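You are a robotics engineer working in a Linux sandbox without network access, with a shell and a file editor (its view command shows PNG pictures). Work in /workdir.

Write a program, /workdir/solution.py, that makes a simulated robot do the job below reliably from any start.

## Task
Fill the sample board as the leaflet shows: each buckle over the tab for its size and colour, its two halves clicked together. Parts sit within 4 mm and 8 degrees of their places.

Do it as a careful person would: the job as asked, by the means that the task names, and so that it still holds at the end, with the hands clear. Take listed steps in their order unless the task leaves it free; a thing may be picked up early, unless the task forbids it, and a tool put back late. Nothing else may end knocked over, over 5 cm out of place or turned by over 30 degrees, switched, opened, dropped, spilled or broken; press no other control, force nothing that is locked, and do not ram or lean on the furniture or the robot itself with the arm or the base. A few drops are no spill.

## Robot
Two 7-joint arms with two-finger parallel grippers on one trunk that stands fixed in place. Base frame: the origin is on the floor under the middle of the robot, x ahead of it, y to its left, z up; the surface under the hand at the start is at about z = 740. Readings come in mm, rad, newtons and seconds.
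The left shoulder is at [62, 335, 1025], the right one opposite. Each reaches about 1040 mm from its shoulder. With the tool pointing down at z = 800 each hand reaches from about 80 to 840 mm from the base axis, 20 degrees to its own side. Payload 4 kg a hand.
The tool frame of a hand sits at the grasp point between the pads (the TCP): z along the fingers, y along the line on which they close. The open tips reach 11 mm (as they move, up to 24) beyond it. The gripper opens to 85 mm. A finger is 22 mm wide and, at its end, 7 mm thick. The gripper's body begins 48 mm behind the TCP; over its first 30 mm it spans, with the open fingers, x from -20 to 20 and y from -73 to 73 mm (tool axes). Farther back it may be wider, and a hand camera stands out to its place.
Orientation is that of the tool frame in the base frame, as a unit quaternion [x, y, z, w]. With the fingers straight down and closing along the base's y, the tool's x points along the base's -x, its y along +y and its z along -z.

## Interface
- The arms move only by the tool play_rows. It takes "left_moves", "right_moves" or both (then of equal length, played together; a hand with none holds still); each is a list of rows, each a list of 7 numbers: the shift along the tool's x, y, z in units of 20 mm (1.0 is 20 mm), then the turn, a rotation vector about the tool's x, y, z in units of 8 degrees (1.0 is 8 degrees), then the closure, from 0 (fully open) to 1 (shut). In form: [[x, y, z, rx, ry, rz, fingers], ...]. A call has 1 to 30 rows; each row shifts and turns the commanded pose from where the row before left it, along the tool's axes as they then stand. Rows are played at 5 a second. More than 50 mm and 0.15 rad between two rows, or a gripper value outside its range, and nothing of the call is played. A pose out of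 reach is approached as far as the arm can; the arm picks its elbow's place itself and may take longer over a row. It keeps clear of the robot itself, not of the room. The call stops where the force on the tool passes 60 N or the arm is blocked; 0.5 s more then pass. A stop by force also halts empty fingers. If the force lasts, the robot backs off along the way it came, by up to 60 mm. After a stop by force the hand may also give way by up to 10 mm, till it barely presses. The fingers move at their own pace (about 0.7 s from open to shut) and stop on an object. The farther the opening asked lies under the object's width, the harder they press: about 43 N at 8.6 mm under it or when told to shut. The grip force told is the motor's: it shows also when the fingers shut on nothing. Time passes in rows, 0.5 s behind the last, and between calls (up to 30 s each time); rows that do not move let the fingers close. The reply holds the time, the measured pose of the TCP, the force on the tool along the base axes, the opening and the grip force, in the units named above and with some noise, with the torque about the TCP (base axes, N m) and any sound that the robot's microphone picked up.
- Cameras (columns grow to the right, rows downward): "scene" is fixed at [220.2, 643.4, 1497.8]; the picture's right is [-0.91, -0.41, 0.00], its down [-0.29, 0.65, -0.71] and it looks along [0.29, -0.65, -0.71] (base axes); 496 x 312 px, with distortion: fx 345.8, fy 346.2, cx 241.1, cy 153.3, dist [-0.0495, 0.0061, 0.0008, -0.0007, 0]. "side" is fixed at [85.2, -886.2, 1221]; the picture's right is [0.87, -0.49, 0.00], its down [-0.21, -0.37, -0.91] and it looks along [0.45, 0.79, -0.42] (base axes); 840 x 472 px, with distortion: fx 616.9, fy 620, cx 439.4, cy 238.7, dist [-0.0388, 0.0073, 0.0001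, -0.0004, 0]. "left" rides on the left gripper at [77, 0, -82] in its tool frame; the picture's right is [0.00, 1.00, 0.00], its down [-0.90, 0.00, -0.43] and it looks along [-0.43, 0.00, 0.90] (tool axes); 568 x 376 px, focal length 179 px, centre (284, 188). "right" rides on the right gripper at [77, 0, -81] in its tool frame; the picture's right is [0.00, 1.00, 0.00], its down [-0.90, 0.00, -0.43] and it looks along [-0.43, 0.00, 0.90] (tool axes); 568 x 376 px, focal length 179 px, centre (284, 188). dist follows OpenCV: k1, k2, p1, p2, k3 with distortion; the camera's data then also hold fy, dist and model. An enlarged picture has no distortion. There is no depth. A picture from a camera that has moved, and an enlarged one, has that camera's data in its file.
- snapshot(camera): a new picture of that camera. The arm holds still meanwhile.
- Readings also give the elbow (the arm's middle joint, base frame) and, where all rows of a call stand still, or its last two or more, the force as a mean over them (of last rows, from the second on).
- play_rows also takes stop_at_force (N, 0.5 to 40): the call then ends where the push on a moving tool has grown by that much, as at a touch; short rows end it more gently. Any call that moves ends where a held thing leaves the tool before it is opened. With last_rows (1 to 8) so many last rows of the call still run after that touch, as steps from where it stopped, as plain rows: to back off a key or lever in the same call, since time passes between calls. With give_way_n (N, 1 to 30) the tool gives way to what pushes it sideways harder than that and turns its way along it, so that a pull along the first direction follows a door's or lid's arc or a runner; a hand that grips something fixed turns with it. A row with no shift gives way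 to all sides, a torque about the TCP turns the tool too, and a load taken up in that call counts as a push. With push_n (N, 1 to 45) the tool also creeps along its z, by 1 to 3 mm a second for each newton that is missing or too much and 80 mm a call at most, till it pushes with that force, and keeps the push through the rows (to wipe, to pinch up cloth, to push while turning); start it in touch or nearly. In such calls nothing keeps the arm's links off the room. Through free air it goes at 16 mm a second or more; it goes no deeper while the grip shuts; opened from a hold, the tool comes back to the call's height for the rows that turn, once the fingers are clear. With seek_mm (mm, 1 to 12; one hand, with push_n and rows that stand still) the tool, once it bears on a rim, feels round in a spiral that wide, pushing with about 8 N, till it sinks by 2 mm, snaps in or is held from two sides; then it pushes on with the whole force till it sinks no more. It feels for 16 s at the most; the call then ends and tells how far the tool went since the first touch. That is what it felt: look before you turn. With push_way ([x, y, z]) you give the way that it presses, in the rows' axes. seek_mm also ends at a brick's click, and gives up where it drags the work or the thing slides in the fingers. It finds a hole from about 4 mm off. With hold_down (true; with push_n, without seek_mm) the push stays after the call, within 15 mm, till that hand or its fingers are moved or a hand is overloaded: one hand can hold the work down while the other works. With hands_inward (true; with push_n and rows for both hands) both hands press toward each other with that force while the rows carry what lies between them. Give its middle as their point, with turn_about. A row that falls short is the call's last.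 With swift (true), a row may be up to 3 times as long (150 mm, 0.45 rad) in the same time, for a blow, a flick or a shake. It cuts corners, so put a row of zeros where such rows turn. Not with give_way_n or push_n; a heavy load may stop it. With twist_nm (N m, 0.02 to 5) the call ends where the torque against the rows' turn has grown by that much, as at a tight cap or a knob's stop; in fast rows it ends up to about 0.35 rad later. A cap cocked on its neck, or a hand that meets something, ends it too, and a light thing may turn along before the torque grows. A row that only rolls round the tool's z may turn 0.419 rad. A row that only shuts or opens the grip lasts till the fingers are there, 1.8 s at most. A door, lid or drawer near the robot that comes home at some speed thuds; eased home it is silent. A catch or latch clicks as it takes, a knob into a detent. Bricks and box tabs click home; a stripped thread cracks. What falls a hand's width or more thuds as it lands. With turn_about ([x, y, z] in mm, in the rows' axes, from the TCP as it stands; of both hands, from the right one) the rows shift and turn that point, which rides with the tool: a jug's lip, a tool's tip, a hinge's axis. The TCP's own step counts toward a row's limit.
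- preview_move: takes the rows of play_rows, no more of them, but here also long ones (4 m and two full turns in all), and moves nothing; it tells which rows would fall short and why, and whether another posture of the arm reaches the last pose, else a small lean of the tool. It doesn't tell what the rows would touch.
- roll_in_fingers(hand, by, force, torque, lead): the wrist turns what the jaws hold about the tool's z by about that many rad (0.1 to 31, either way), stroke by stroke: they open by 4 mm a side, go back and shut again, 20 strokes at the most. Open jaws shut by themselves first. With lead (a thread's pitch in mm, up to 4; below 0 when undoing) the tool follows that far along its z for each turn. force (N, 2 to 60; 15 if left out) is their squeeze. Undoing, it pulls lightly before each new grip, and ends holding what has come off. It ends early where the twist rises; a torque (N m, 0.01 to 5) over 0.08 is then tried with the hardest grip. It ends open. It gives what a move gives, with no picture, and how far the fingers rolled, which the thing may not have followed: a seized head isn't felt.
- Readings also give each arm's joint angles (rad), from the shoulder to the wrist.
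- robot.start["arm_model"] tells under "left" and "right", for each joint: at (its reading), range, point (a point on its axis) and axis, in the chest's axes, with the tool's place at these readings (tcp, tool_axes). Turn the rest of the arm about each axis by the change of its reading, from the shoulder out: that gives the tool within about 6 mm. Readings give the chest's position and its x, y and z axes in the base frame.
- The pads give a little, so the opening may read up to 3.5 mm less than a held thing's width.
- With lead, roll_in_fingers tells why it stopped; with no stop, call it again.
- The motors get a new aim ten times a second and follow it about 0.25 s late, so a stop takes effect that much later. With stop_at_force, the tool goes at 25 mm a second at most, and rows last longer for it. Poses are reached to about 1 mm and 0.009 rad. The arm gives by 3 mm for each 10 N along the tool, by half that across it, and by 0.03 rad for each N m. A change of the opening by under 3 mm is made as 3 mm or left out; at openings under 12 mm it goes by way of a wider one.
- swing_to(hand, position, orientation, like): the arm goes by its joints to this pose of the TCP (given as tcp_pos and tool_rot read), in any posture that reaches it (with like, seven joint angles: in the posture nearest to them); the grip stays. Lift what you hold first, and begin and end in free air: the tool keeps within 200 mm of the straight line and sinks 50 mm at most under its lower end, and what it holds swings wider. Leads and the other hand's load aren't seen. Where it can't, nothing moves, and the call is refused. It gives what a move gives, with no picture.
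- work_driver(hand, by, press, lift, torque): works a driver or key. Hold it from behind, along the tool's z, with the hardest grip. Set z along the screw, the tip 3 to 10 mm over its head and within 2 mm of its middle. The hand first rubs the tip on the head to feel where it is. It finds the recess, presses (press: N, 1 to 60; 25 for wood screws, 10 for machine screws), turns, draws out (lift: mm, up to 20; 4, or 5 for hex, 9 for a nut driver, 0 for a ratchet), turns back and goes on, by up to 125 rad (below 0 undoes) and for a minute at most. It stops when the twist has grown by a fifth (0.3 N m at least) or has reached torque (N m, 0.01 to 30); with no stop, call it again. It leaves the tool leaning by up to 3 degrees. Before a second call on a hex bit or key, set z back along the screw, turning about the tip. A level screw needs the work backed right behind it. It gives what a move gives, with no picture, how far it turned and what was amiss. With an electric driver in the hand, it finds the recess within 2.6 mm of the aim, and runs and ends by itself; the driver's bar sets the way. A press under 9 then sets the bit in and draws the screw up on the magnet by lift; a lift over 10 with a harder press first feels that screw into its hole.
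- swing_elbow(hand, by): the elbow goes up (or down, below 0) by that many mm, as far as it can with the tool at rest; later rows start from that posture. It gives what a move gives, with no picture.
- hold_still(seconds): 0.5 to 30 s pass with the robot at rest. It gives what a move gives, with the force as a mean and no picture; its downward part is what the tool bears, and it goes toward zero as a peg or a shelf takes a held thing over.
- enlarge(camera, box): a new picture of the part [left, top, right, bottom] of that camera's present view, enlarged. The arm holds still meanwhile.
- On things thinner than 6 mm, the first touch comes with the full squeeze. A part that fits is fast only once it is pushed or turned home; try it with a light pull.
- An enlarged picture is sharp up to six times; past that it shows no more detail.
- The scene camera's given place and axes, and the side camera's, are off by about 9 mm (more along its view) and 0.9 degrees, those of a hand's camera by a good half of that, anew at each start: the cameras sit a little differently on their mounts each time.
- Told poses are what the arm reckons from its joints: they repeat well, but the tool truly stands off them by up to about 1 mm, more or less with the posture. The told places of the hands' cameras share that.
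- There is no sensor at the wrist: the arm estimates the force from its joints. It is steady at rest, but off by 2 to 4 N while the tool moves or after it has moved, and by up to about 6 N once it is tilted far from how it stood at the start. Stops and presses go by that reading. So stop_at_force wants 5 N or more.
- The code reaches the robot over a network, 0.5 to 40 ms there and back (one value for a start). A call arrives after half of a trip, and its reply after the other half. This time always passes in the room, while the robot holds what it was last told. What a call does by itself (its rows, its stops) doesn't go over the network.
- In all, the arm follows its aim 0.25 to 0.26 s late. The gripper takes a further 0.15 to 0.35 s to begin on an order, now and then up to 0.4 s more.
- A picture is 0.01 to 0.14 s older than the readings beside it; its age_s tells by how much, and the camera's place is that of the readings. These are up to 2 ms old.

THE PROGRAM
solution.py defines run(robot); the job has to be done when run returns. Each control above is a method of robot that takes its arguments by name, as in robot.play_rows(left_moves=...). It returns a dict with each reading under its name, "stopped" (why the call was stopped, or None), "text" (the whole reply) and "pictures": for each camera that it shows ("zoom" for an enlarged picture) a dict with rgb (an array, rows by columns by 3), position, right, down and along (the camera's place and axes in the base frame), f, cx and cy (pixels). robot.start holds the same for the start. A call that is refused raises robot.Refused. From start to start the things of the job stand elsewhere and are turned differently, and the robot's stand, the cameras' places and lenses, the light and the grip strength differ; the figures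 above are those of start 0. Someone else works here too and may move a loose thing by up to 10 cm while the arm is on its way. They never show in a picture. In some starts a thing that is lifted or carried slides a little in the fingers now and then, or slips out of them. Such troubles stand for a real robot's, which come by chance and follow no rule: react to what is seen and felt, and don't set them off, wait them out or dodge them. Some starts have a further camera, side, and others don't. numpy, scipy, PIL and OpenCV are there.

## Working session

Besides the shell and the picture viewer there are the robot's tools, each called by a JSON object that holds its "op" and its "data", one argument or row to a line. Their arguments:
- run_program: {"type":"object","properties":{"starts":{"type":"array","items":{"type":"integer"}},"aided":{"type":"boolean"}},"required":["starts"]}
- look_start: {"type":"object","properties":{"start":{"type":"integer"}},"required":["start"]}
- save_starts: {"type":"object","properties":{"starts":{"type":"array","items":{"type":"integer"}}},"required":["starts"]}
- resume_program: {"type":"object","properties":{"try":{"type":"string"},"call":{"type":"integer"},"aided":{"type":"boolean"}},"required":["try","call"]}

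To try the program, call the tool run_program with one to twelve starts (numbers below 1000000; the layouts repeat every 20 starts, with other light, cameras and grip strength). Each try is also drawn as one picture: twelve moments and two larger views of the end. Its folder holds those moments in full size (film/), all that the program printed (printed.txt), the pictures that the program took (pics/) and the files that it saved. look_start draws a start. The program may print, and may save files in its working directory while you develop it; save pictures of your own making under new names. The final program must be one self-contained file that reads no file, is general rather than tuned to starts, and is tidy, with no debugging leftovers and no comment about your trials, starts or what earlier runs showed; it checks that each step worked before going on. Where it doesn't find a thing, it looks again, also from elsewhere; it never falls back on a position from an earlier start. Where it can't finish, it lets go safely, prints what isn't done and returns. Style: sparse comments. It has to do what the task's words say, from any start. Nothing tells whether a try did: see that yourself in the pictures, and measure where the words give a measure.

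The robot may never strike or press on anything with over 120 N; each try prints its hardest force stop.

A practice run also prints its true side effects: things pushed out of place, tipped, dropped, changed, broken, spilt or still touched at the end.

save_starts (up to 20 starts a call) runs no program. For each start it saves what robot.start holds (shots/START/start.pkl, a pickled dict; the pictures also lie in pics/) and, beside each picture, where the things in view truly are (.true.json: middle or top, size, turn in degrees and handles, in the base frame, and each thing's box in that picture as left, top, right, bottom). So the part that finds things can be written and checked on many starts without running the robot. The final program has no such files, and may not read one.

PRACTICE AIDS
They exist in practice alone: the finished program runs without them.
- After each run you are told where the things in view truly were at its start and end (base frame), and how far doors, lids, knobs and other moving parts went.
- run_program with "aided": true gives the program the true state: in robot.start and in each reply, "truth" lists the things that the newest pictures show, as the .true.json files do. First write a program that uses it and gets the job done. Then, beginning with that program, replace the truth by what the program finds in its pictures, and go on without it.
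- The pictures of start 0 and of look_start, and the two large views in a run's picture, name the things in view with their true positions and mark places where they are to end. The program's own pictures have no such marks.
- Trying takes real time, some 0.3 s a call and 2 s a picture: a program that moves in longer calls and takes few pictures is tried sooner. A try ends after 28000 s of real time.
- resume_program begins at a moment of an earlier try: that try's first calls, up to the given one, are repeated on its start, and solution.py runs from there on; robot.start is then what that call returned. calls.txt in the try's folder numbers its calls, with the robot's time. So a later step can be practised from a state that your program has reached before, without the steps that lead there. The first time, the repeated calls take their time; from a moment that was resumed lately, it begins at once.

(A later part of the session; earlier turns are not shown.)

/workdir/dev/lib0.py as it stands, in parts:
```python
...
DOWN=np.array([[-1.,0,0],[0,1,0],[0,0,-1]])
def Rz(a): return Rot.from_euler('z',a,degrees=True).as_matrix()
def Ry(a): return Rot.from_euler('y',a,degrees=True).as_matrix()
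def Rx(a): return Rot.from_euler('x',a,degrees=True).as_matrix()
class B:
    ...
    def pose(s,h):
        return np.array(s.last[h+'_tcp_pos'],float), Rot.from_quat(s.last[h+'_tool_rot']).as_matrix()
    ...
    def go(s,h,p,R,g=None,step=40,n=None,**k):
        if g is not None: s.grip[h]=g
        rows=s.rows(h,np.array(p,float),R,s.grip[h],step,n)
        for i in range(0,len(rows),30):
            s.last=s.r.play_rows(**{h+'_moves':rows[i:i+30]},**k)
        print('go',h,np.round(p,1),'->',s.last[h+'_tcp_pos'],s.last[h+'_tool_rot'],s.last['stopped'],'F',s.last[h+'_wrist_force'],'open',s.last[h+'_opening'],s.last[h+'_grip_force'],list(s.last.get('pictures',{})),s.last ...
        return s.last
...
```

View /workdir/dev/v_001_zoom.png

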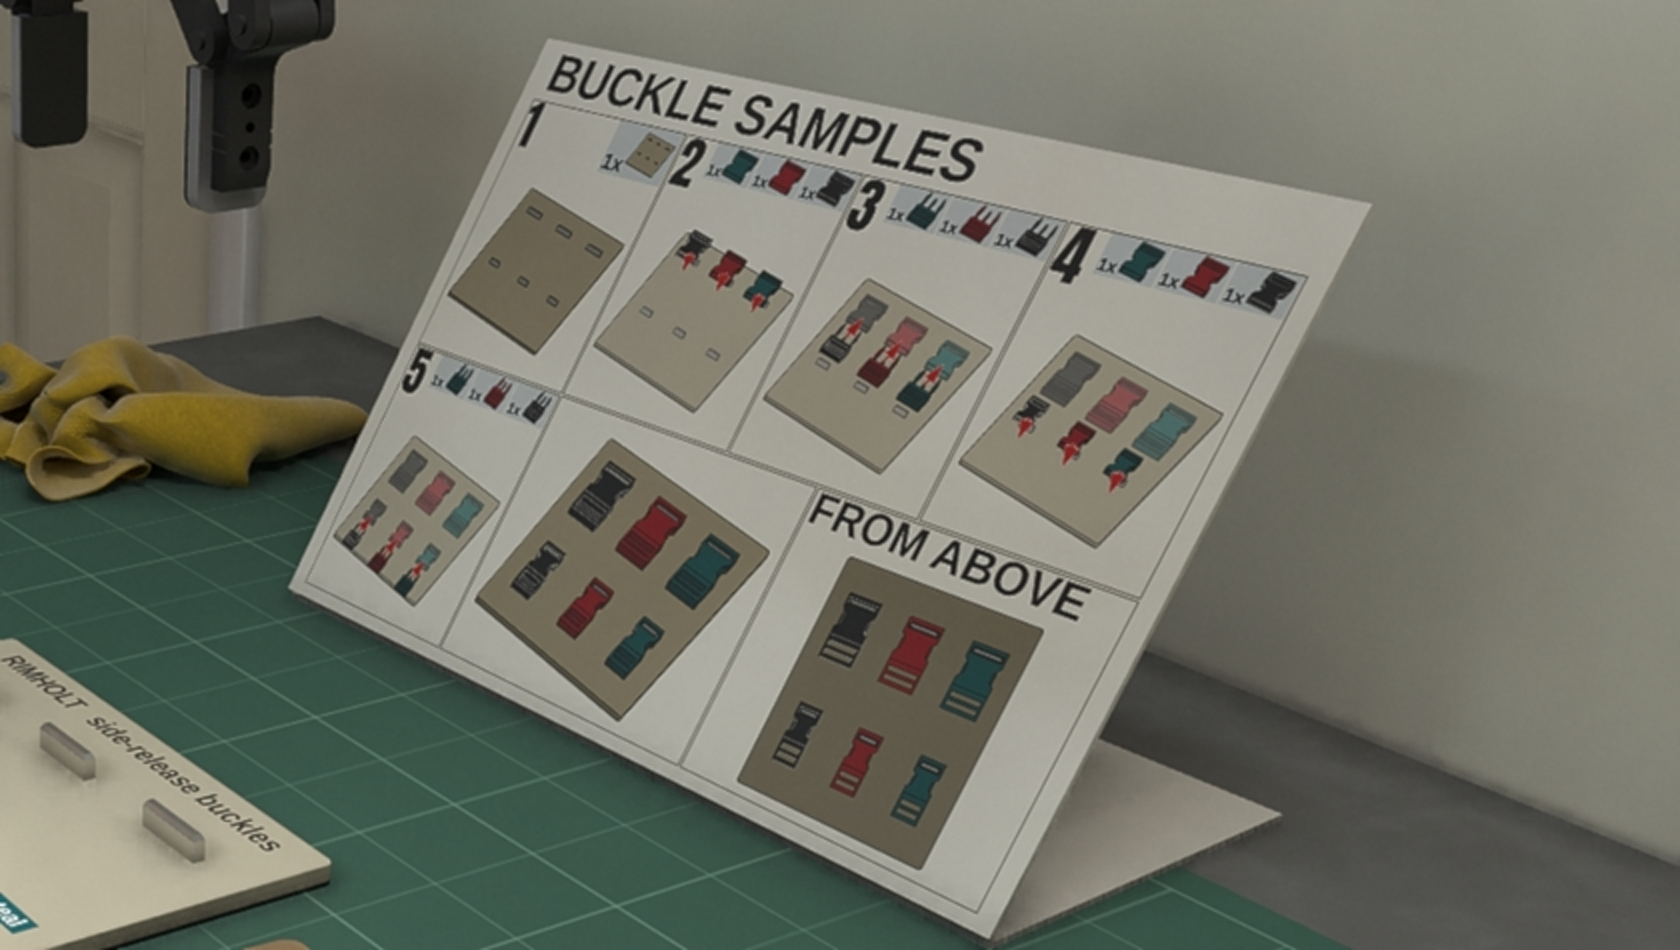

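View /workdir/dev/v_006_zoom.png

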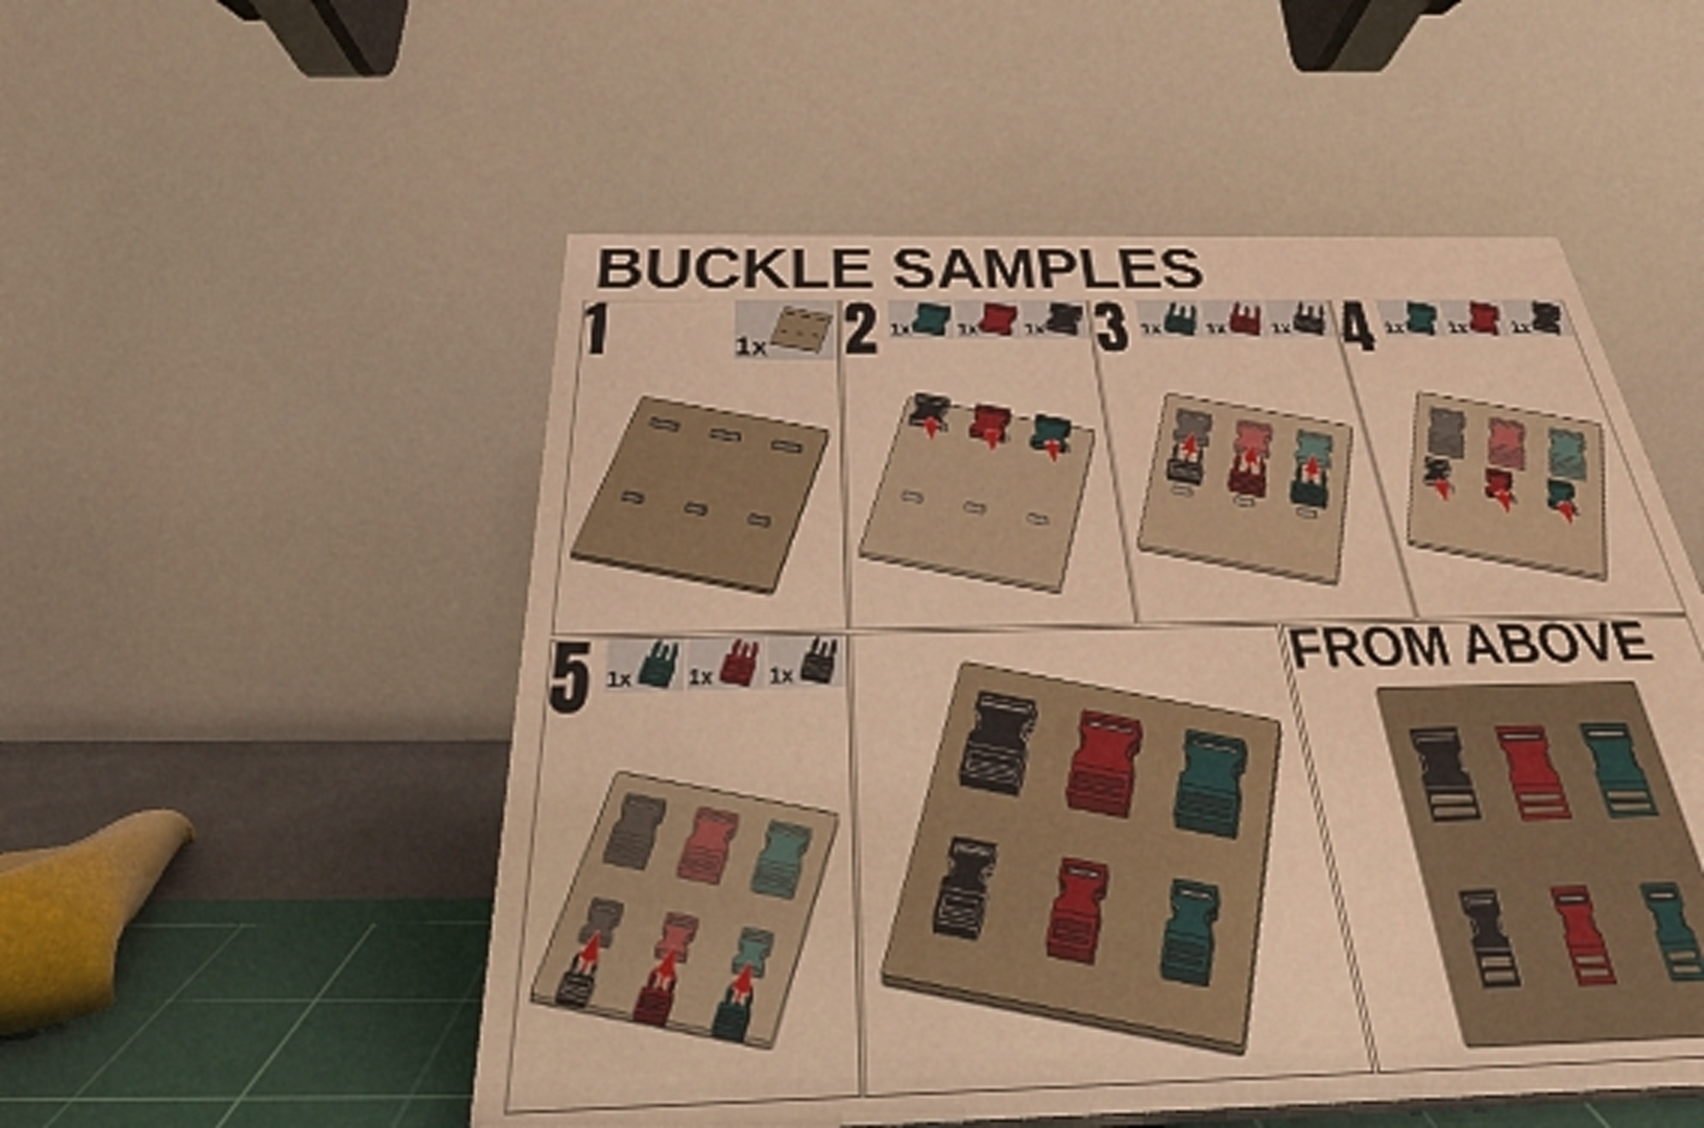

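View /workdir/dev/v_010_zoom.png

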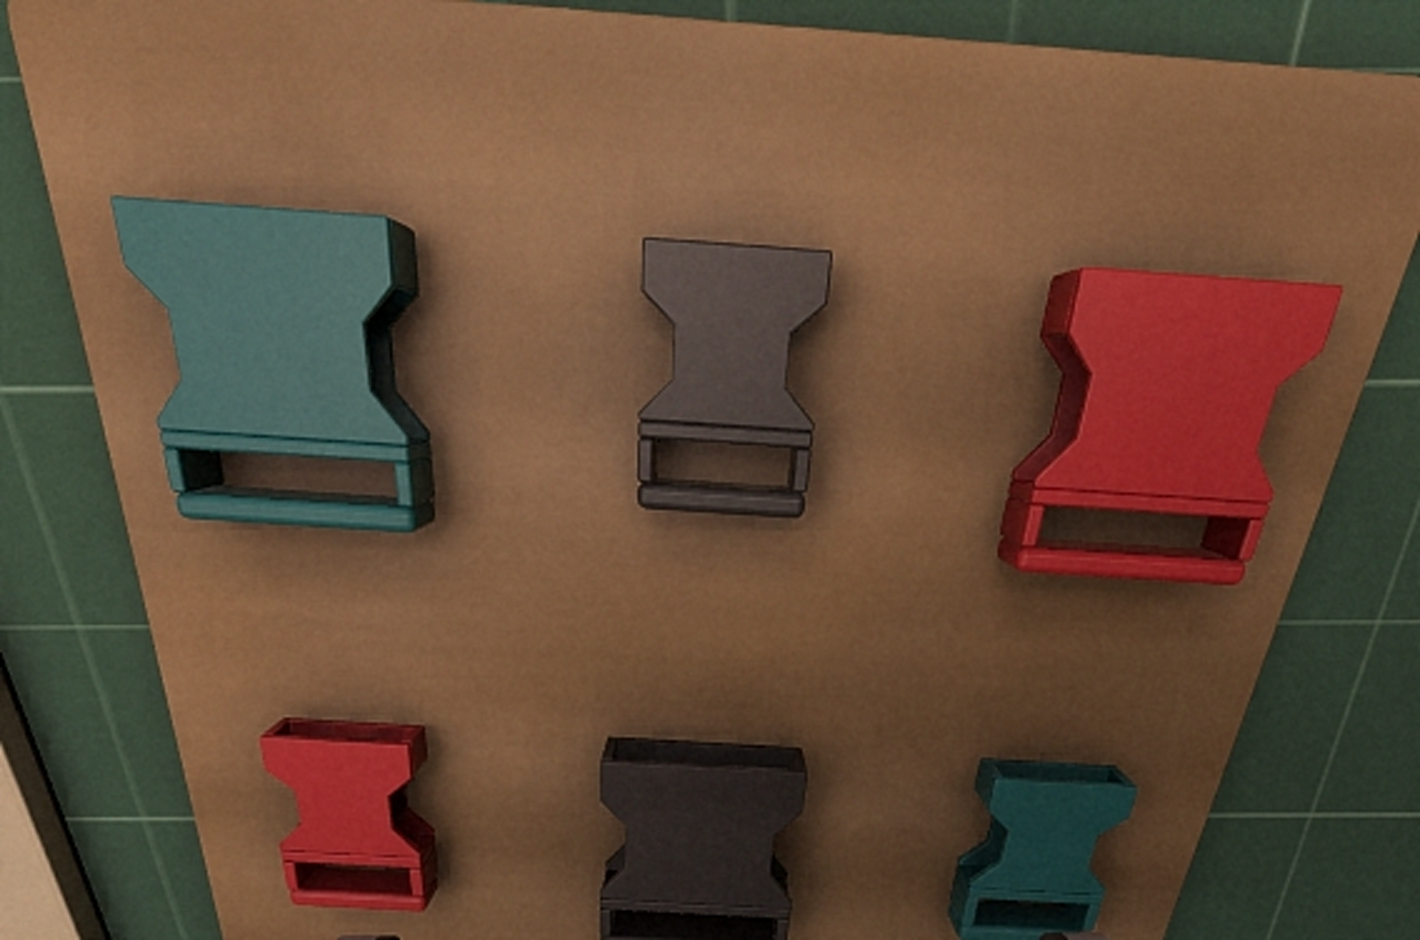

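View /workdir/dev/v_013_zoom.png

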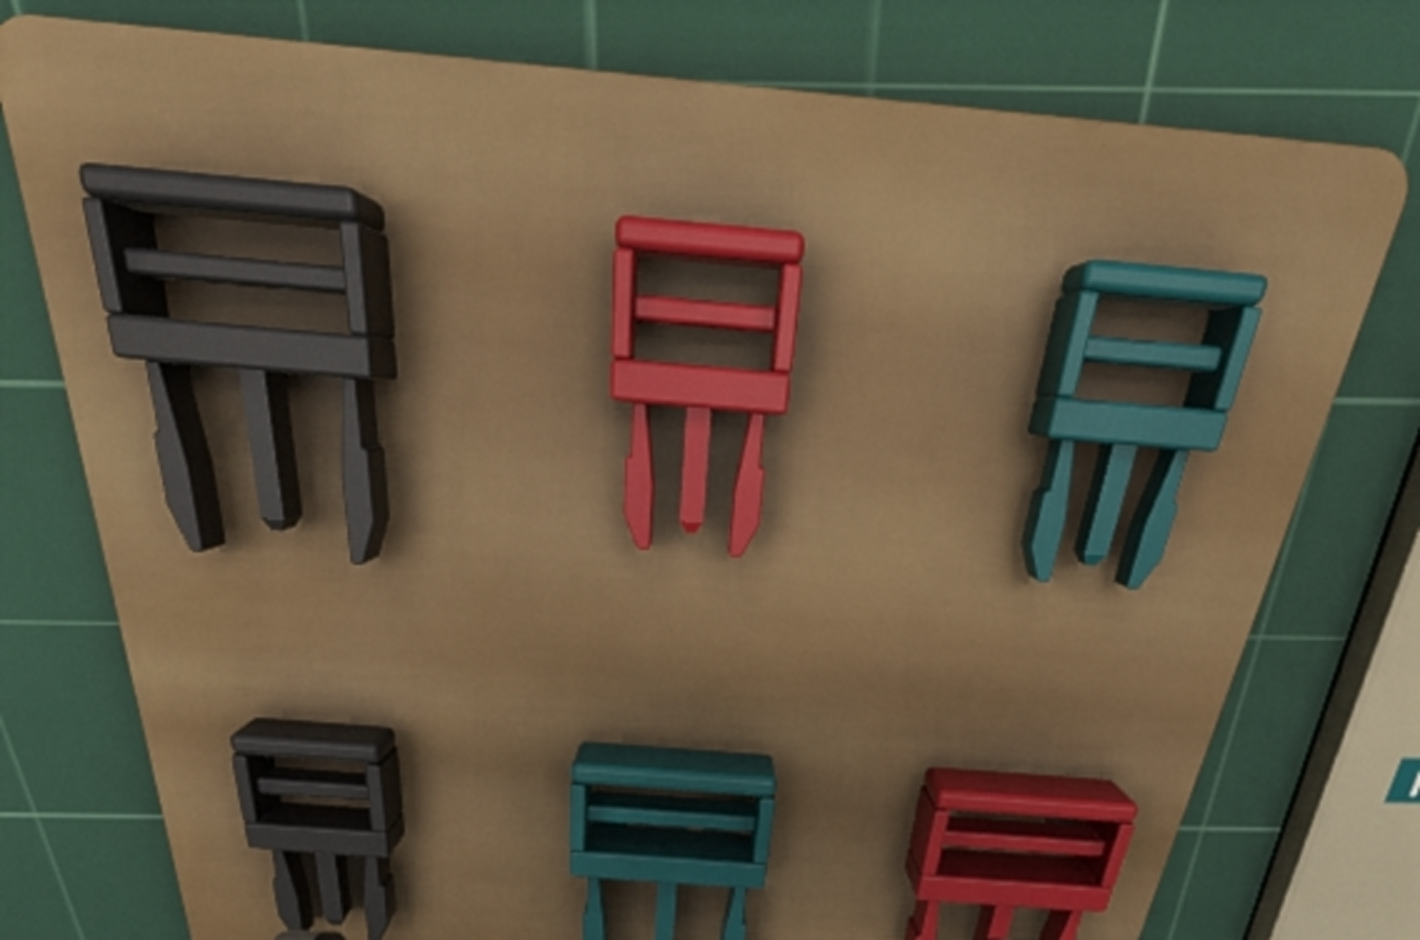

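```bash
cd /workdir; python3 - <<'E'
import pickle,numpy as np
from scipy.spatial.transform import Rotation as Rot
d=pickle.load(open('runs/002_start0/s2.pkl','rb')); print(d.keys()); print(d['truth'][:2] if isinstance(d['truth'],list) else d['truth'])
print({k:v for k,v in d['pictures']['left'].items() if k!='rgb'})
d=pickle.load(open('runs/002_start0/z2.pkl','rb')); print(d.keys())
for s in range(20):
    d=pickle.load(open(f'shots/{s}/start.pkl','rb'))
    o=[]
    for h in ['left','right']:
        p=d['pictures'][h]; R=Rot.from_quat(d[h+'_tool_rot']).as_matrix(); t=np.array(d[h+'_tcp_pos'])
        o.append((np.round(R.T@(p['position']-t),1).tolist(),np.round(R.T@p['along'],3).tolist(),p['f'],p['cx'],p['cy'],p['rgb'].shape[:2],p.get('dist')))
    print(s,*o)
E
cat dev/lib0.py > solution.py; cat >> solution.py <<'E'
def proj(p,X):
    d=np.array(X,float)-p['position']; z=d@p['along']
    return np.array([p['cx']+p['f']*(d@p['right'])/z,p['cy']+p['f']*(d@p['down'])/z]),z
def run(robot):
    b=B(robot); data=[]
    def shot(h,tag,targets=(),full=True):
        p,R=b.pose(h)
        if full:
            r=robot.snapshot(camera=h); pic=r['pictures'][h]
            data.append(dict(h=h,tag=tag,pic=pic,p=p,R=R,zoom=False))
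        else:
            C=R@np.array([[0,1,0],[-.9026,0,-.4305],[-.4305,0,.9026]]).T
            pic=dict(position=p+R@[77,0,-81.5],right=C[:,0],down=C[:,1],along=C[:,2],f=179,cx=284,cy=188)
        for X,half in targets:
            u,z=proj(pic,X); k=179*half/z
            box=[max(0,u[0]-k*1.5),max(0,u[1]-k),min(568,u[0]+k*1.5),min(376,u[1]+k)]
            r=robot.enlarge(camera=h,box=[int(round(x)) for x in box])
            data.append(dict(h=h,tag=tag,pic=r['pictures']['zoom'],p=p,R=R,zoom=True,X=X))
    def look(h,X,dist,yaw,tilt,roll=0,pitch=0):
        R=Rz(yaw)@Rx(roll)@Ry(tilt)@DOWN
        al=R@Ry(pitch)@np.array([-.4305,0,.9026])
        cam=np.array(X)-al*dist
        b.go(h,cam-R@[77,0,-81.5],R)
    C=[465,-80,746]
    b.go('right',[400,-480,1000],DOWN)
    for yaw,tilt,roll,dist in [(0,25,0,260),(0,0,0,260),(-45,10,0,250),(-90,20,0,250),(30,10,0,250),(0,20,20,240),(0,20,-20,240)]:
        look('left',C,dist,yaw,tilt,roll,15)
        shot('left','board',[(C,165)])
    look('left',[560,-80,750],170,0,0,0,10); shot('left','tab',[([570,-80,754],30),([440,-80,754],25)])
    look('left',[560,-80,750],170,-90,0,0,10); shot('left','tab',[([570,-80,754],30),([440,-80,754],25)])
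    look('left',[570,-80,750],160,0,25,0,0); shot('left','tab',[([570,-80,754],30),([440,-80,754],25)])
    W=[405,302,755];N=[488,132,754]
    for X in (W,N):
        for yaw,tilt,roll,pitch in [(0,10,0,15),(0,-20,0,-5),(-80,-15,0,-5)]:
            look('left',X,175,yaw,tilt,roll,pitch); shot('left','body',[(X,34)],False)
    b.go('left',[400,400,1000],DOWN)
    W=[508,-285,755];N=[403,-278,754]
    for X in (W,N):
        for yaw,tilt,roll,pitch in [(0,10,0,15),(0,-20,0,-5),(86,-15,0,-5),(140,-15,0,-5)]:
            look('right',X,175,yaw,tilt,roll,pitch); shot('right','clip',[(X,38)],False)
    for yaw,tilt,roll,dist in [(90,20,0,250),(45,10,0,250),(0,25,0,260),(0,0,0,260),(-30,10,0,250),(0,20,20,240),(0,20,-20,240)]:
        look('right',C,dist,yaw,tilt,roll,15)
        shot('right','board',[(C,165)],False)
    pickle.dump(data,open('data.pkl','wb'))
E
```

```text
dict_keys(['stopped', 'text', 'taken', 'truth', 'pictures'])
[{'name': 'wide black buckle body', 'centre': [497.0, 214.0, 755.0], 'size': [46.0, 15.0, 52.0], 'yaw': -94.0, 'tilt': 90, 'foot_top_z': [748.0, 763.0]}, {'name': 'wide red buckle body', 'centre': [405.0, 302.0, 755.0], 'size': [46.0, 15.0, 52.0], 'yaw': -94.0, 'tilt': 90, 'foot_top_z': [748.0, 763.0]}]
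{'position': array([393.4, 218.1, 931.3]), 'right': array([-0.0039,  1.    , -0.0039]), 'down': array([0.9028, 0.0052, 0.4301]), 'along': array([ 0.4301, -0.0018, -0.9028]), 'f': 179.0, 'cx': 284.0, 'cy': 188.0, 'age_s': 0.029}
dict_keys(['stopped', 'text', '1.88 times; it has an f, cx and cy of its own', 'truth', 'pictures'])
0 ([76.5, 0.5, -81.2], [-0.431, -0.001, 0.902], 179.0, 284.0, 188.0, (376, 568), None) ([76.1, -0.6, -81.7], [-0.431, 0.001, 0.902], 179.0, 284.0, 188.0, (376, 568), None)
1 ([76.7, 0.5, -81.3], [-0.43, 0.0, 0.903], 179.0, 284.0, 188.0, (376, 568), None) ([76.1, 0.3, -81.9], [-0.429, -0.001, 0.903], 179.0, 284.0, 188.0, (376, 568), None)
2 ([76.5, 0.0, -81.2], [-0.431, 0.0, 0.902], 179.0, 284.0, 188.0, (376, 568), None) ([76.6, -0.8, -81.7], [-0.431, 0.001, 0.902], 179.0, 284.0, 188.0, (376, 568), None)
3 ([77.1, 0.9, -81.1], [-0.43, 0.0, 0.903], 179.0, 284.0, 188.0, (376, 568), None) ([76.9, 0.9, -81.8], [-0.43, 0.002, 0.903], 179.0, 284.0, 188.0, (376, 568), None)
4 ([77.0, -0.5, -81.2], [-0.432, -0.001, 0.902], 179.0, 284.0, 188.0, (376, 568), None) ([77.3, -0.6, -81.6], [-0.431, -0.001, 0.902], 179.0, 284.0, 188.0, (376, 568), None)
5 ([77.4, -0.5, -81.1], [-0.431, -0.001, 0.902], 179.0, 284.0, 188.0, (376, 568), None) ([77.8, 0.4, -81.8], [-0.431, -0.002, 0.902], 179.0, 284.0, 188.0, (376, 568), None)
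6 ([76.7, -0.5, -81.2], [-0.431, -0.0, 0.902], 179.0, 284.0, 188.0, (376, 568), None) ([77.3, -1.0, -81.5], [-0.432, 0.0, 0.902], 179.0, 284.0, 188.0, (376, 568), None)
7 ([77.2, -0.7, -81.3], [-0.431, 0.0, 0.902], 179.0, 284.0, 188.0, (376, 568), None) ([78.1, 0.0, -81.6], [-0.43, -0.0, 0.903], 179.0, 284.0, 188.0, (376, 568), None)
8 ([76.7, 0.6, -81.1], [-0.43, 0.0, 0.903], 179.0, 284.0, 188.0, (376, 568), None) ([75.5, 0.5, -81.5], [-0.43, -0.0, 0.903], 179.0, 284.0, 188.0, (376, 568), None)
9 ([77.5, -0.4, -81.2], [-0.431, 0.0, 0.902], 179.0, 284.0, 188.0, (376, 568), None) ([77.8, -0.1, -82.0], [-0.431, -0.0, 0.902], 179.0, 284.0, 188.0, (376, 568), None)
10 ([77.2, 0.6, -80.8], [-0.433, -0.001, 0.901], 179.0, 284.0, 188.0, (376, 568), None) ([76.9, 1.1, -81.3], [-0.433, -0.002, 0.901], 179.0, 284.0, 188.0, (376, 568), None)
11 ([77.6, 0.3, -81.1], [-0.43, -0.001, 0.903], 179.0, 284.0, 188.0, (376, 568), None) ([77.2, 0.6, -81.8], [-0.429, -0.0, 0.903], 179.0, 284.0, 188.0, (376, 568), None)
12 ([77.5, -0.8, -80.8], [-0.429, 0.001, 0.903], 179.0, 284.0, 188.0, (376, 568), None) ([78.0, -0.2, -81.8], [-0.429, -0.0, 0.903], 179.0, 284.0, 188.0, (376, 568), None)
13 ([77.4, 0.5, -80.9], [-0.43, 0.001, 0.903], 179.0, 284.0, 188.0, (376, 568), None) ([76.7, 1.1, -82.0], [-0.428, 0.001, 0.904], 179.0, 284.0, 188.0, (376, 568), None)
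14 ([77.4, -0.8, -81.2], [-0.431, -0.002, 0.902], 179.0, 284.0, 188.0, (376, 568), None) ([78.0, -0.2, -81.6], [-0.43, -0.002, 0.903], 179.0, 284.0, 188.0, (376, 568), None)
15 ([77.3, 0.5, -81.1], [-0.431, 0.0, 0.903], 179.0, 284.0, 188.0, (376, 568), None) ([76.7, 1.0, -81.5], [-0.431, 0.001, 0.902], 179.0, 284.0, 188.0, (376, 568), None)
16 ([76.8, -0.4, -80.8], [-0.432, -0.002, 0.902], 179.0, 284.0, 188.0, (376, 568), None) ([77.8, -0.9, -81.8], [-0.432, -0.001, 0.902], 179.0, 284.0, 188.0, (376, 568), None)
17 ([76.9, 0.4, -80.7], [-0.43, 0.001, 0.903], 179.0, 284.0, 188.0, (376, 568), None) ([76.3, 0.7, -81.8], [-0.428, -0.0, 0.904], 179.0, 284.0, 188.0, (376, 568), None)
18 ([76.6, 0.4, -81.1], [-0.431, -0.0, 0.902], 179.0, 284.0, 188.0, (376, 568), None) ([75.8, 0.3, -81.6], [-0.43, 0.0, 0.903], 179.0, 284.0, 188.0, (376, 568), None)
19 ([77.3, -0.3, -81.0], [-0.431, -0.001, 0.902], 179.0, 284.0, 188.0, (376, 568), None) ([78.1, 0.6, -81.7], [-0.432, -0.001, 0.902], 179.0, 284.0, 188.0, (376, 568), None)
```

{"op": "run_program", "data": {
  "starts": [0]
}}

```text
start 0: the program ran to its end; ended at 73 s after 77 calls; force stops 0; side effects: none; picture: runs/003_start0/film.png
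truly, at the start (base frame, mm): wide black buckle body middle [497.0, 214.0, 755.0], turned -94.0 degrees; wide red buckle body middle [405.0, 302.0, 755.0], turned -94.0 degrees; wide teal buckle body middle [394.0, 138.0, 755.0], turned -94.0 degrees; narrow black buckle body middle [396.0, 220.0, 754.0], turned -94.0 degrees; narrow red buckle body middle [488.0, 132.0, 754.0], turned -94.0 degrees; narrow teal buckle body middle [499.0, 296.0, 754.0], turned -94.0 degrees; wide black buckle clip middle [395.0, -442.0, 755.0], turned -94.0 degrees; wide red buckle clip middle [508.0, -285.0, 755.0], turned -94.0 degrees; wide teal buckle clip middle [502.0, -367.0, 755.0], turned -94.0 degrees; narrow black buckle clip middle [493.0, -448.0, 754.0], turned -94.0 degrees; narrow red buckle clip middle [397.0, -360.0, 754.0], turned -94.0 degrees; narrow teal buckle clip middle [403.0, -278.0, 754.0], turned -94.0 degrees; buckle sample board middle [465.0, -80.0, 751.0], turned -90.0 degrees; buckle body board middle [445.0, 217.0, 744.0], turned -94.0 degrees; buckle clip board middle [452.0, -363.0, 744.0], turned -94.0 degrees
truly, at the end (base frame, mm): wide black buckle body middle [497.0, 214.0, 755.0], turned -94.0 degrees; wide red buckle body middle [405.0, 302.0, 755.0], turned -94.0 degrees; wide teal buckle body middle [394.0, 138.0, 755.0], turned -94.0 degrees; narrow black buckle body middle [396.0, 220.0, 754.0], turned -94.0 degrees; narrow red buckle body middle [488.0, 132.0, 754.0], turned -94.0 degrees; narrow teal buckle body middle [499.0, 296.0, 754.0], turned -94.0 degrees; wide black buckle clip middle [395.0, -442.0, 755.0], turned -94.0 degrees; wide red buckle clip middle [508.0, -285.0, 755.0], turned -94.0 degrees; wide teal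 buckle clip middle [502.0, -367.0, 755.0], turned -94.0 degrees; narrow black buckle clip middle [493.0, -448.0, 754.0], turned -94.0 degrees; narrow red buckle clip middle [397.0, -360.0, 754.0], turned -94.0 degrees; narrow teal buckle clip middle [403.0, -278.0, 754.0], turned -94.0 degrees; buckle sample board middle [465.0, -80.0, 751.0], turned -90.0 degrees; buckle body board middle [445.0, 217.0, 744.0], turned -94.0 degrees; leaflet middle [877.0, -160.0, 873.0], turned -86.0 degrees; buckle clip board middle [452.0, -363.0, 744.0], turned -94.0 degrees
 left [548.2 132.  835.4] -> [548.4, 132.4, 834.4] [-0.003, 0.996, 0.005, -0.09] None F [0.7, -0.6, -0.6] open 85.3 0.1 [] 33.9
go left [453.2 132.  815.1] -> [453.4, 131.8, 815.1] [0.001, 0.985, -0.005, 0.175] None F [-1.1, -0.8, 0.7] open 85.3 0.0 [] 35.5
go left [482.9 160.9 817.9] -> [482.9, 160.6, 817.4] [0.624, 0.771, -0.08, 0.103] None F [-0.2, -2.2, 0.9] open 85.3 0.1 [] 38.5
go left [ 400  400 1000] -> [398.3, 400.1, 999.6] [-0.005, 1.0, -0.003, 0.001] None F [0.4, -1.8, -0.6] open 85.3 0.1 [] 41.3
go right [ 568.2 -285.   836.4] -> [568.7, -286.2, 837.3] [0.0, 0.996, 0.0, -0.086] None F [1.4, -1.3, -0.2] open 85.3 0.1 [] 44.1
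go right [ 473.2 -285.   816.1] -> [473.3, -285.1, 814.9] [0.0, 0.985, -0.002, 0.173] None F [0.9, -1.4, 1.7] open 85.3 0.1 [] 46.7
go right [ 506.  -314.3  818.9] -> [497.0, -305.8, 817.0] [-0.506, 0.851, 0.067, 0.127] None F [1.4, -2.0, 0.2] open 85.3 0.1 [] 49.9
go right [ 530.5 -303.9  818.9] -> [497.0, -305.8, 817.1] [-0.506, 0.851, 0.066, 0.126] None F [1.3, -2.1, 0.4] open 85.3 0.1 [] 50.6
go right [ 463.2 -278.   835.4] -> [462.2, -277.3, 836.2] [0.003, 0.996, 0.0, -0.086] None F [1.3, -0.2, -1.9] open 85.3 0.0 [] 53.0
go right [ 368.2 -278.   815.1] -> [371.6, -279.3, 815.9] [-0.002, 0.986, 0.003, 0.164] None F [1.8, -2.5, 0.5] open 85.3 0.1 [] 54.6
go right [ 401.  -307.3  817.9] -> [397.3, -303.2, 818.2] [-0.617, 0.776, 0.083, 0.104] None F [0.2, -2.7, -0.7] open 85.3 0.1 [] 58.2
go right [ 425.5 -296.9  817.9] -> [396.9, -301.6, 818.2] [-0.619, 0.774, 0.083, 0.104] None F [1.7, -2.2, -0.7] open 85.3 0.0 [] 59.0
go right [465.    5.7 889.7] -> [454.5, -37.2, 878.2] [-0.687, 0.714, -0.096, -0.092] None F [-0.5, -3.3, 0.3] open 85.3 0.1 [] 61.3
go right [507.1 -37.9 902.4] -> [507.4, -38.4, 902.7] [-0.383, 0.92, -0.035, -0.08] None F [0.9, -1.0, -1.7] open 85.3 0.1 [] 63.1
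go right [565.4 -80.  891.3] -> [564.4, -80.0, 890.1] [0.001, 0.976, 0.0, -0.218] None F [0.1, -1.9, -0.2] open 85.3 0.1 [] 65.1
go right [494.6 -80.  920.1] -> [494.8, -80.4, 921.0] [0.003, 1.0, -0.002, 0.003] None F [0.7, -2.1, 0.6] open 85.3 0.0 [] 66.5
go right [ 516.5 -109.8  902.4] -> [517.2, -108.8, 901.5] [0.255, 0.963, 0.024, -0.086] None F [1.2, -2.1, -0.2] open 85.3 0.1 [] 68.3
go right [ 549.1 -125.8  871.7] -> [548.9, -125.9, 871.9] [-0.029, 0.97, 0.171, -0.172] None F [1.3, -1.6, 0.1] open 85.3 0.0 [] 70.1
go right [549.1 -34.2 871.7] -> [548.3, -34.1, 872.1] [0.028, 0.97, -0.172, -0.17] None F [1.3, -1.3, 0.6] open 85.3 0.0 [] 72.7
```

```bash
cd /workdir; python3 - <<'E'
import pickle,numpy as np,cv2
from scipy.spatial.transform import Rotation as Rot
D=pickle.load(open('runs/003_start0/data.pkl','rb'))
for i,d in enumerate(D):
    p=d['pic']; R=d['R']
    C=np.array([p['right'],p['down'],p['along']]).T
    print(i,d['h'],d['tag'],d['zoom'],np.round(R.T@(p['position']-d['p']),2),np.round(np.degrees(Rot.from_matrix((R.T@C)@np.array([[0,1,0],[-.9026,0,-.4305],[-.4305,0,.9026]])).as_rotvec()),2),p['f'],p['cx'],p['cy'],p['age_s'])
def mont(idx,name,cols=3):
    ims=[cv2.putText(D[i]['pic']['rgb'].copy(),str(i),(5,25),0,.8,(255,255,0),2) for i in idx]
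    while len(ims)%cols: ims.append(ims[0]*0)
    cv2.imwrite(name,np.vstack([np.hstack(ims[i:i+cols]) for i in range(0,len(ims),cols)])[...,::-1])
mont([i for i,d in enumerate(D) if d['tag']=='tab'],'dev/a.png')
mont([i for i,d in enumerate(D) if d['tag']=='body'],'dev/b.png')
mont([i for i,d in enumerate(D) if d['tag']=='clip'],'dev/c.png')
mont([i for i,d in enumerate(D) if d['tag']=='board' and d['zoom']][:9],'dev/d.png')
E
```

```text
0 left board False [ 76.13   0.1  -81.23] [ 0.06 -0.03 -0.15] 179.0 284.0 188.0 0.049
1 left board True [ 76.16   0.1  -81.32] [ 0.06 -0.05 -0.15] 299.2 307.4 257.4 0.022
2 left board False [ 76.14   0.29 -81.05] [ 0.17 -0.02 -0.15] 179.0 284.0 188.0 0.034
3 left board True [ 76.24   0.09 -81.25] [ 0.22 -0.   -0.1 ] 285.2 285.6 266.1 0.05
4 left board False [ 76.57   0.16 -81.13] [-0.01 -0.07 -0.13] 179.0 284.0 188.0 0.048
5 left board True [ 76.49   0.09 -81.04] [-0.02 -0.07 -0.16] 273.6 282.5 261.4 0.031
6 left board False [ 76.73   0.57 -81.03] [ 0.03 -0.06 -0.09] 179.0 284.0 188.0 0.022
7 left board True [ 76.71   0.43 -81.03] [ 0.02 -0.07 -0.09] 275.9 282.5 257.3 0.018
8 left board False [ 76.24  -0.4  -81.  ] [ 0.09 -0.01 -0.12] 179.0 284.0 188.0 0.023
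9 left board True [ 76.15  -0.45 -81.02] [ 0.09 -0.   -0.1 ] 273.6 283.2 262.9 0.029
10 left board False [ 7.648e+01 -5.000e-02 -8.124e+01] [ 0.09 -0.02 -0.09] 179.0 284.0 188.0 0.044
11 left board True [ 7.648e+01 -5.000e-02 -8.124e+01] [ 0.09 -0.03 -0.1 ] 265.0 284.0 253.1 0.05
12 left board False [ 76.2   -0.13 -81.62] [ 0.07 -0.08 -0.16] 179.0 284.0 188.0 0.048
13 left board True [ 7.594e+01 -4.000e-02 -8.175e+01] [ 0.04 -0.09 -0.23] 265.0 283.3 259.1 0.031
14 left tab False [ 7.649e+01 -6.000e-02 -8.104e+01] [ 0.11 -0.02 -0.17] 179.0 284.0 188.0 0.031
15 left tab True [ 77.19  -0.36 -80.94] [ 0.13 -0.03 -0.09] 1051.8 289.9 317.2 0.047
16 left tab True [ 77.59  -0.66 -80.74] [ 0.15 -0.04 -0.04] 847.4 284.0 889.9 0.02
17 left tab False [ 76.91   0.43 -81.16] [-0.04 -0.05 -0.2 ] 179.0 284.0 188.0 0.029
18 left tab True [ 76.87   0.29 -81.26] [-0.05 -0.05 -0.2 ] 1051.8 222.3 287.9 0.035
19 left tab True [ 76.87   0.29 -81.26] [-0.06 -0.05 -0.2 ] 1068.5 1077.8 704.3 0.018
20 left tab False [ 76.58   0.3  -80.9 ] [-0.   -0.12 -0.14] 179.0 284.0 188.0 0.033
21 left tab True [ 76.6    0.16 -80.89] [ 0.   -0.12 -0.13] 1035.7 258.0 185.1 0.04
22 left tab True [ 7.662e+01  2.000e-02 -8.088e+01] [ 0.   -0.12 -0.12] 1068.5 815.2 966.9 0.046
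23 left body True [ 7.617e+01  8.000e-02 -8.119e+01] [ 0.02 -0.03 -0.14] 922.2 276.3 427.5 0.03
24 left body True [ 75.57   0.31 -81.31] [ 0.04 -0.05 -0.05] 948.1 284.0 116.5 0.048
25 left body True [ 77.08   0.72 -80.88] [ 0.04  0.02 -0.02] 959.4 289.4 118.3 0.041
26 left body True [ 76.2    0.09 -81.26] [ 0.14 -0.06 -0.11] 935.0 289.2 438.7 0.046
27 left body True [ 76.77   0.26 -80.8 ] [-0.04 -0.07 -0.14] 961.7 278.6 107.4 0.045
28 left body True [ 77.07   0.23 -80.76] [-0.1  -0.02 -0.16] 961.7 292.1 102.1 0.036
29 right clip True [ 75.89  -0.7  -81.5 ] [ 0.07 -0.02 -0.13] 841.5 279.3 418.3 0.044
30 right clip True [ 75.7   -0.47 -81.37] [-0.02  0.05 -0.13] 852.1 281.6 109.5 0.023
31 right clip True [ 76.58  -0.71 -81.58] [ 0.04  0.02 -0.11] 840.4 277.0 136.4 0.034
32 right clip True [ 76.7   -0.62 -81.55] [ 0.07 -0.07 -0.08] 831.1 277.0 134.6 0.045
33 right clip True [ 75.94  -0.81 -81.79] [-0.    0.02 -0.26] 841.5 288.7 408.9 0.051
34 right clip True [ 75.67  -0.34 -81.27] [-0.01  0.02 -0.17] 861.8 279.2 120.6 0.026
35 right clip True [ 76.88  -1.06 -81.76] [ 0.08  0.08 -0.11] 852.1 284.0 128.5 0.039
36 right clip True [ 76.96  -1.11 -81.79] [ 0.04  0.08 -0.22] 852.1 286.4 133.3 0.05
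37 right board True [ 77.34  -0.93 -81.5 ] [ 0.08  0.05 -0.1 ] 260.9 295.7 223.0 0.04
38 right board True [ 76.67  -1.12 -81.61] [ 0.06 -0.02 -0.04] 275.9 282.5 262.0 0.038
39 right board True [ 75.91  -0.71 -81.55] [ 0.09 -0.04  0.03] 285.2 284.0 262.9 0.036
40 right board True [ 75.91  -0.88 -81.55] [-0.05  0.09 -0.21] 285.2 283.2 266.1 0.035
41 right board True [ 75.9    0.13 -81.81] [ 0.04 -0.03 -0.07] 274.8 285.5 260.9 0.026
42 right board True [ 76.07  -0.73 -81.97] [ 0.05  0.03 -0.24] 264.0 284.0 258.0 0.034
43 right board True [ 75.87  -0.71 -82.41] [ 0.04 -0.07 -0.05] 264.0 284.0 258.0 0.02
```

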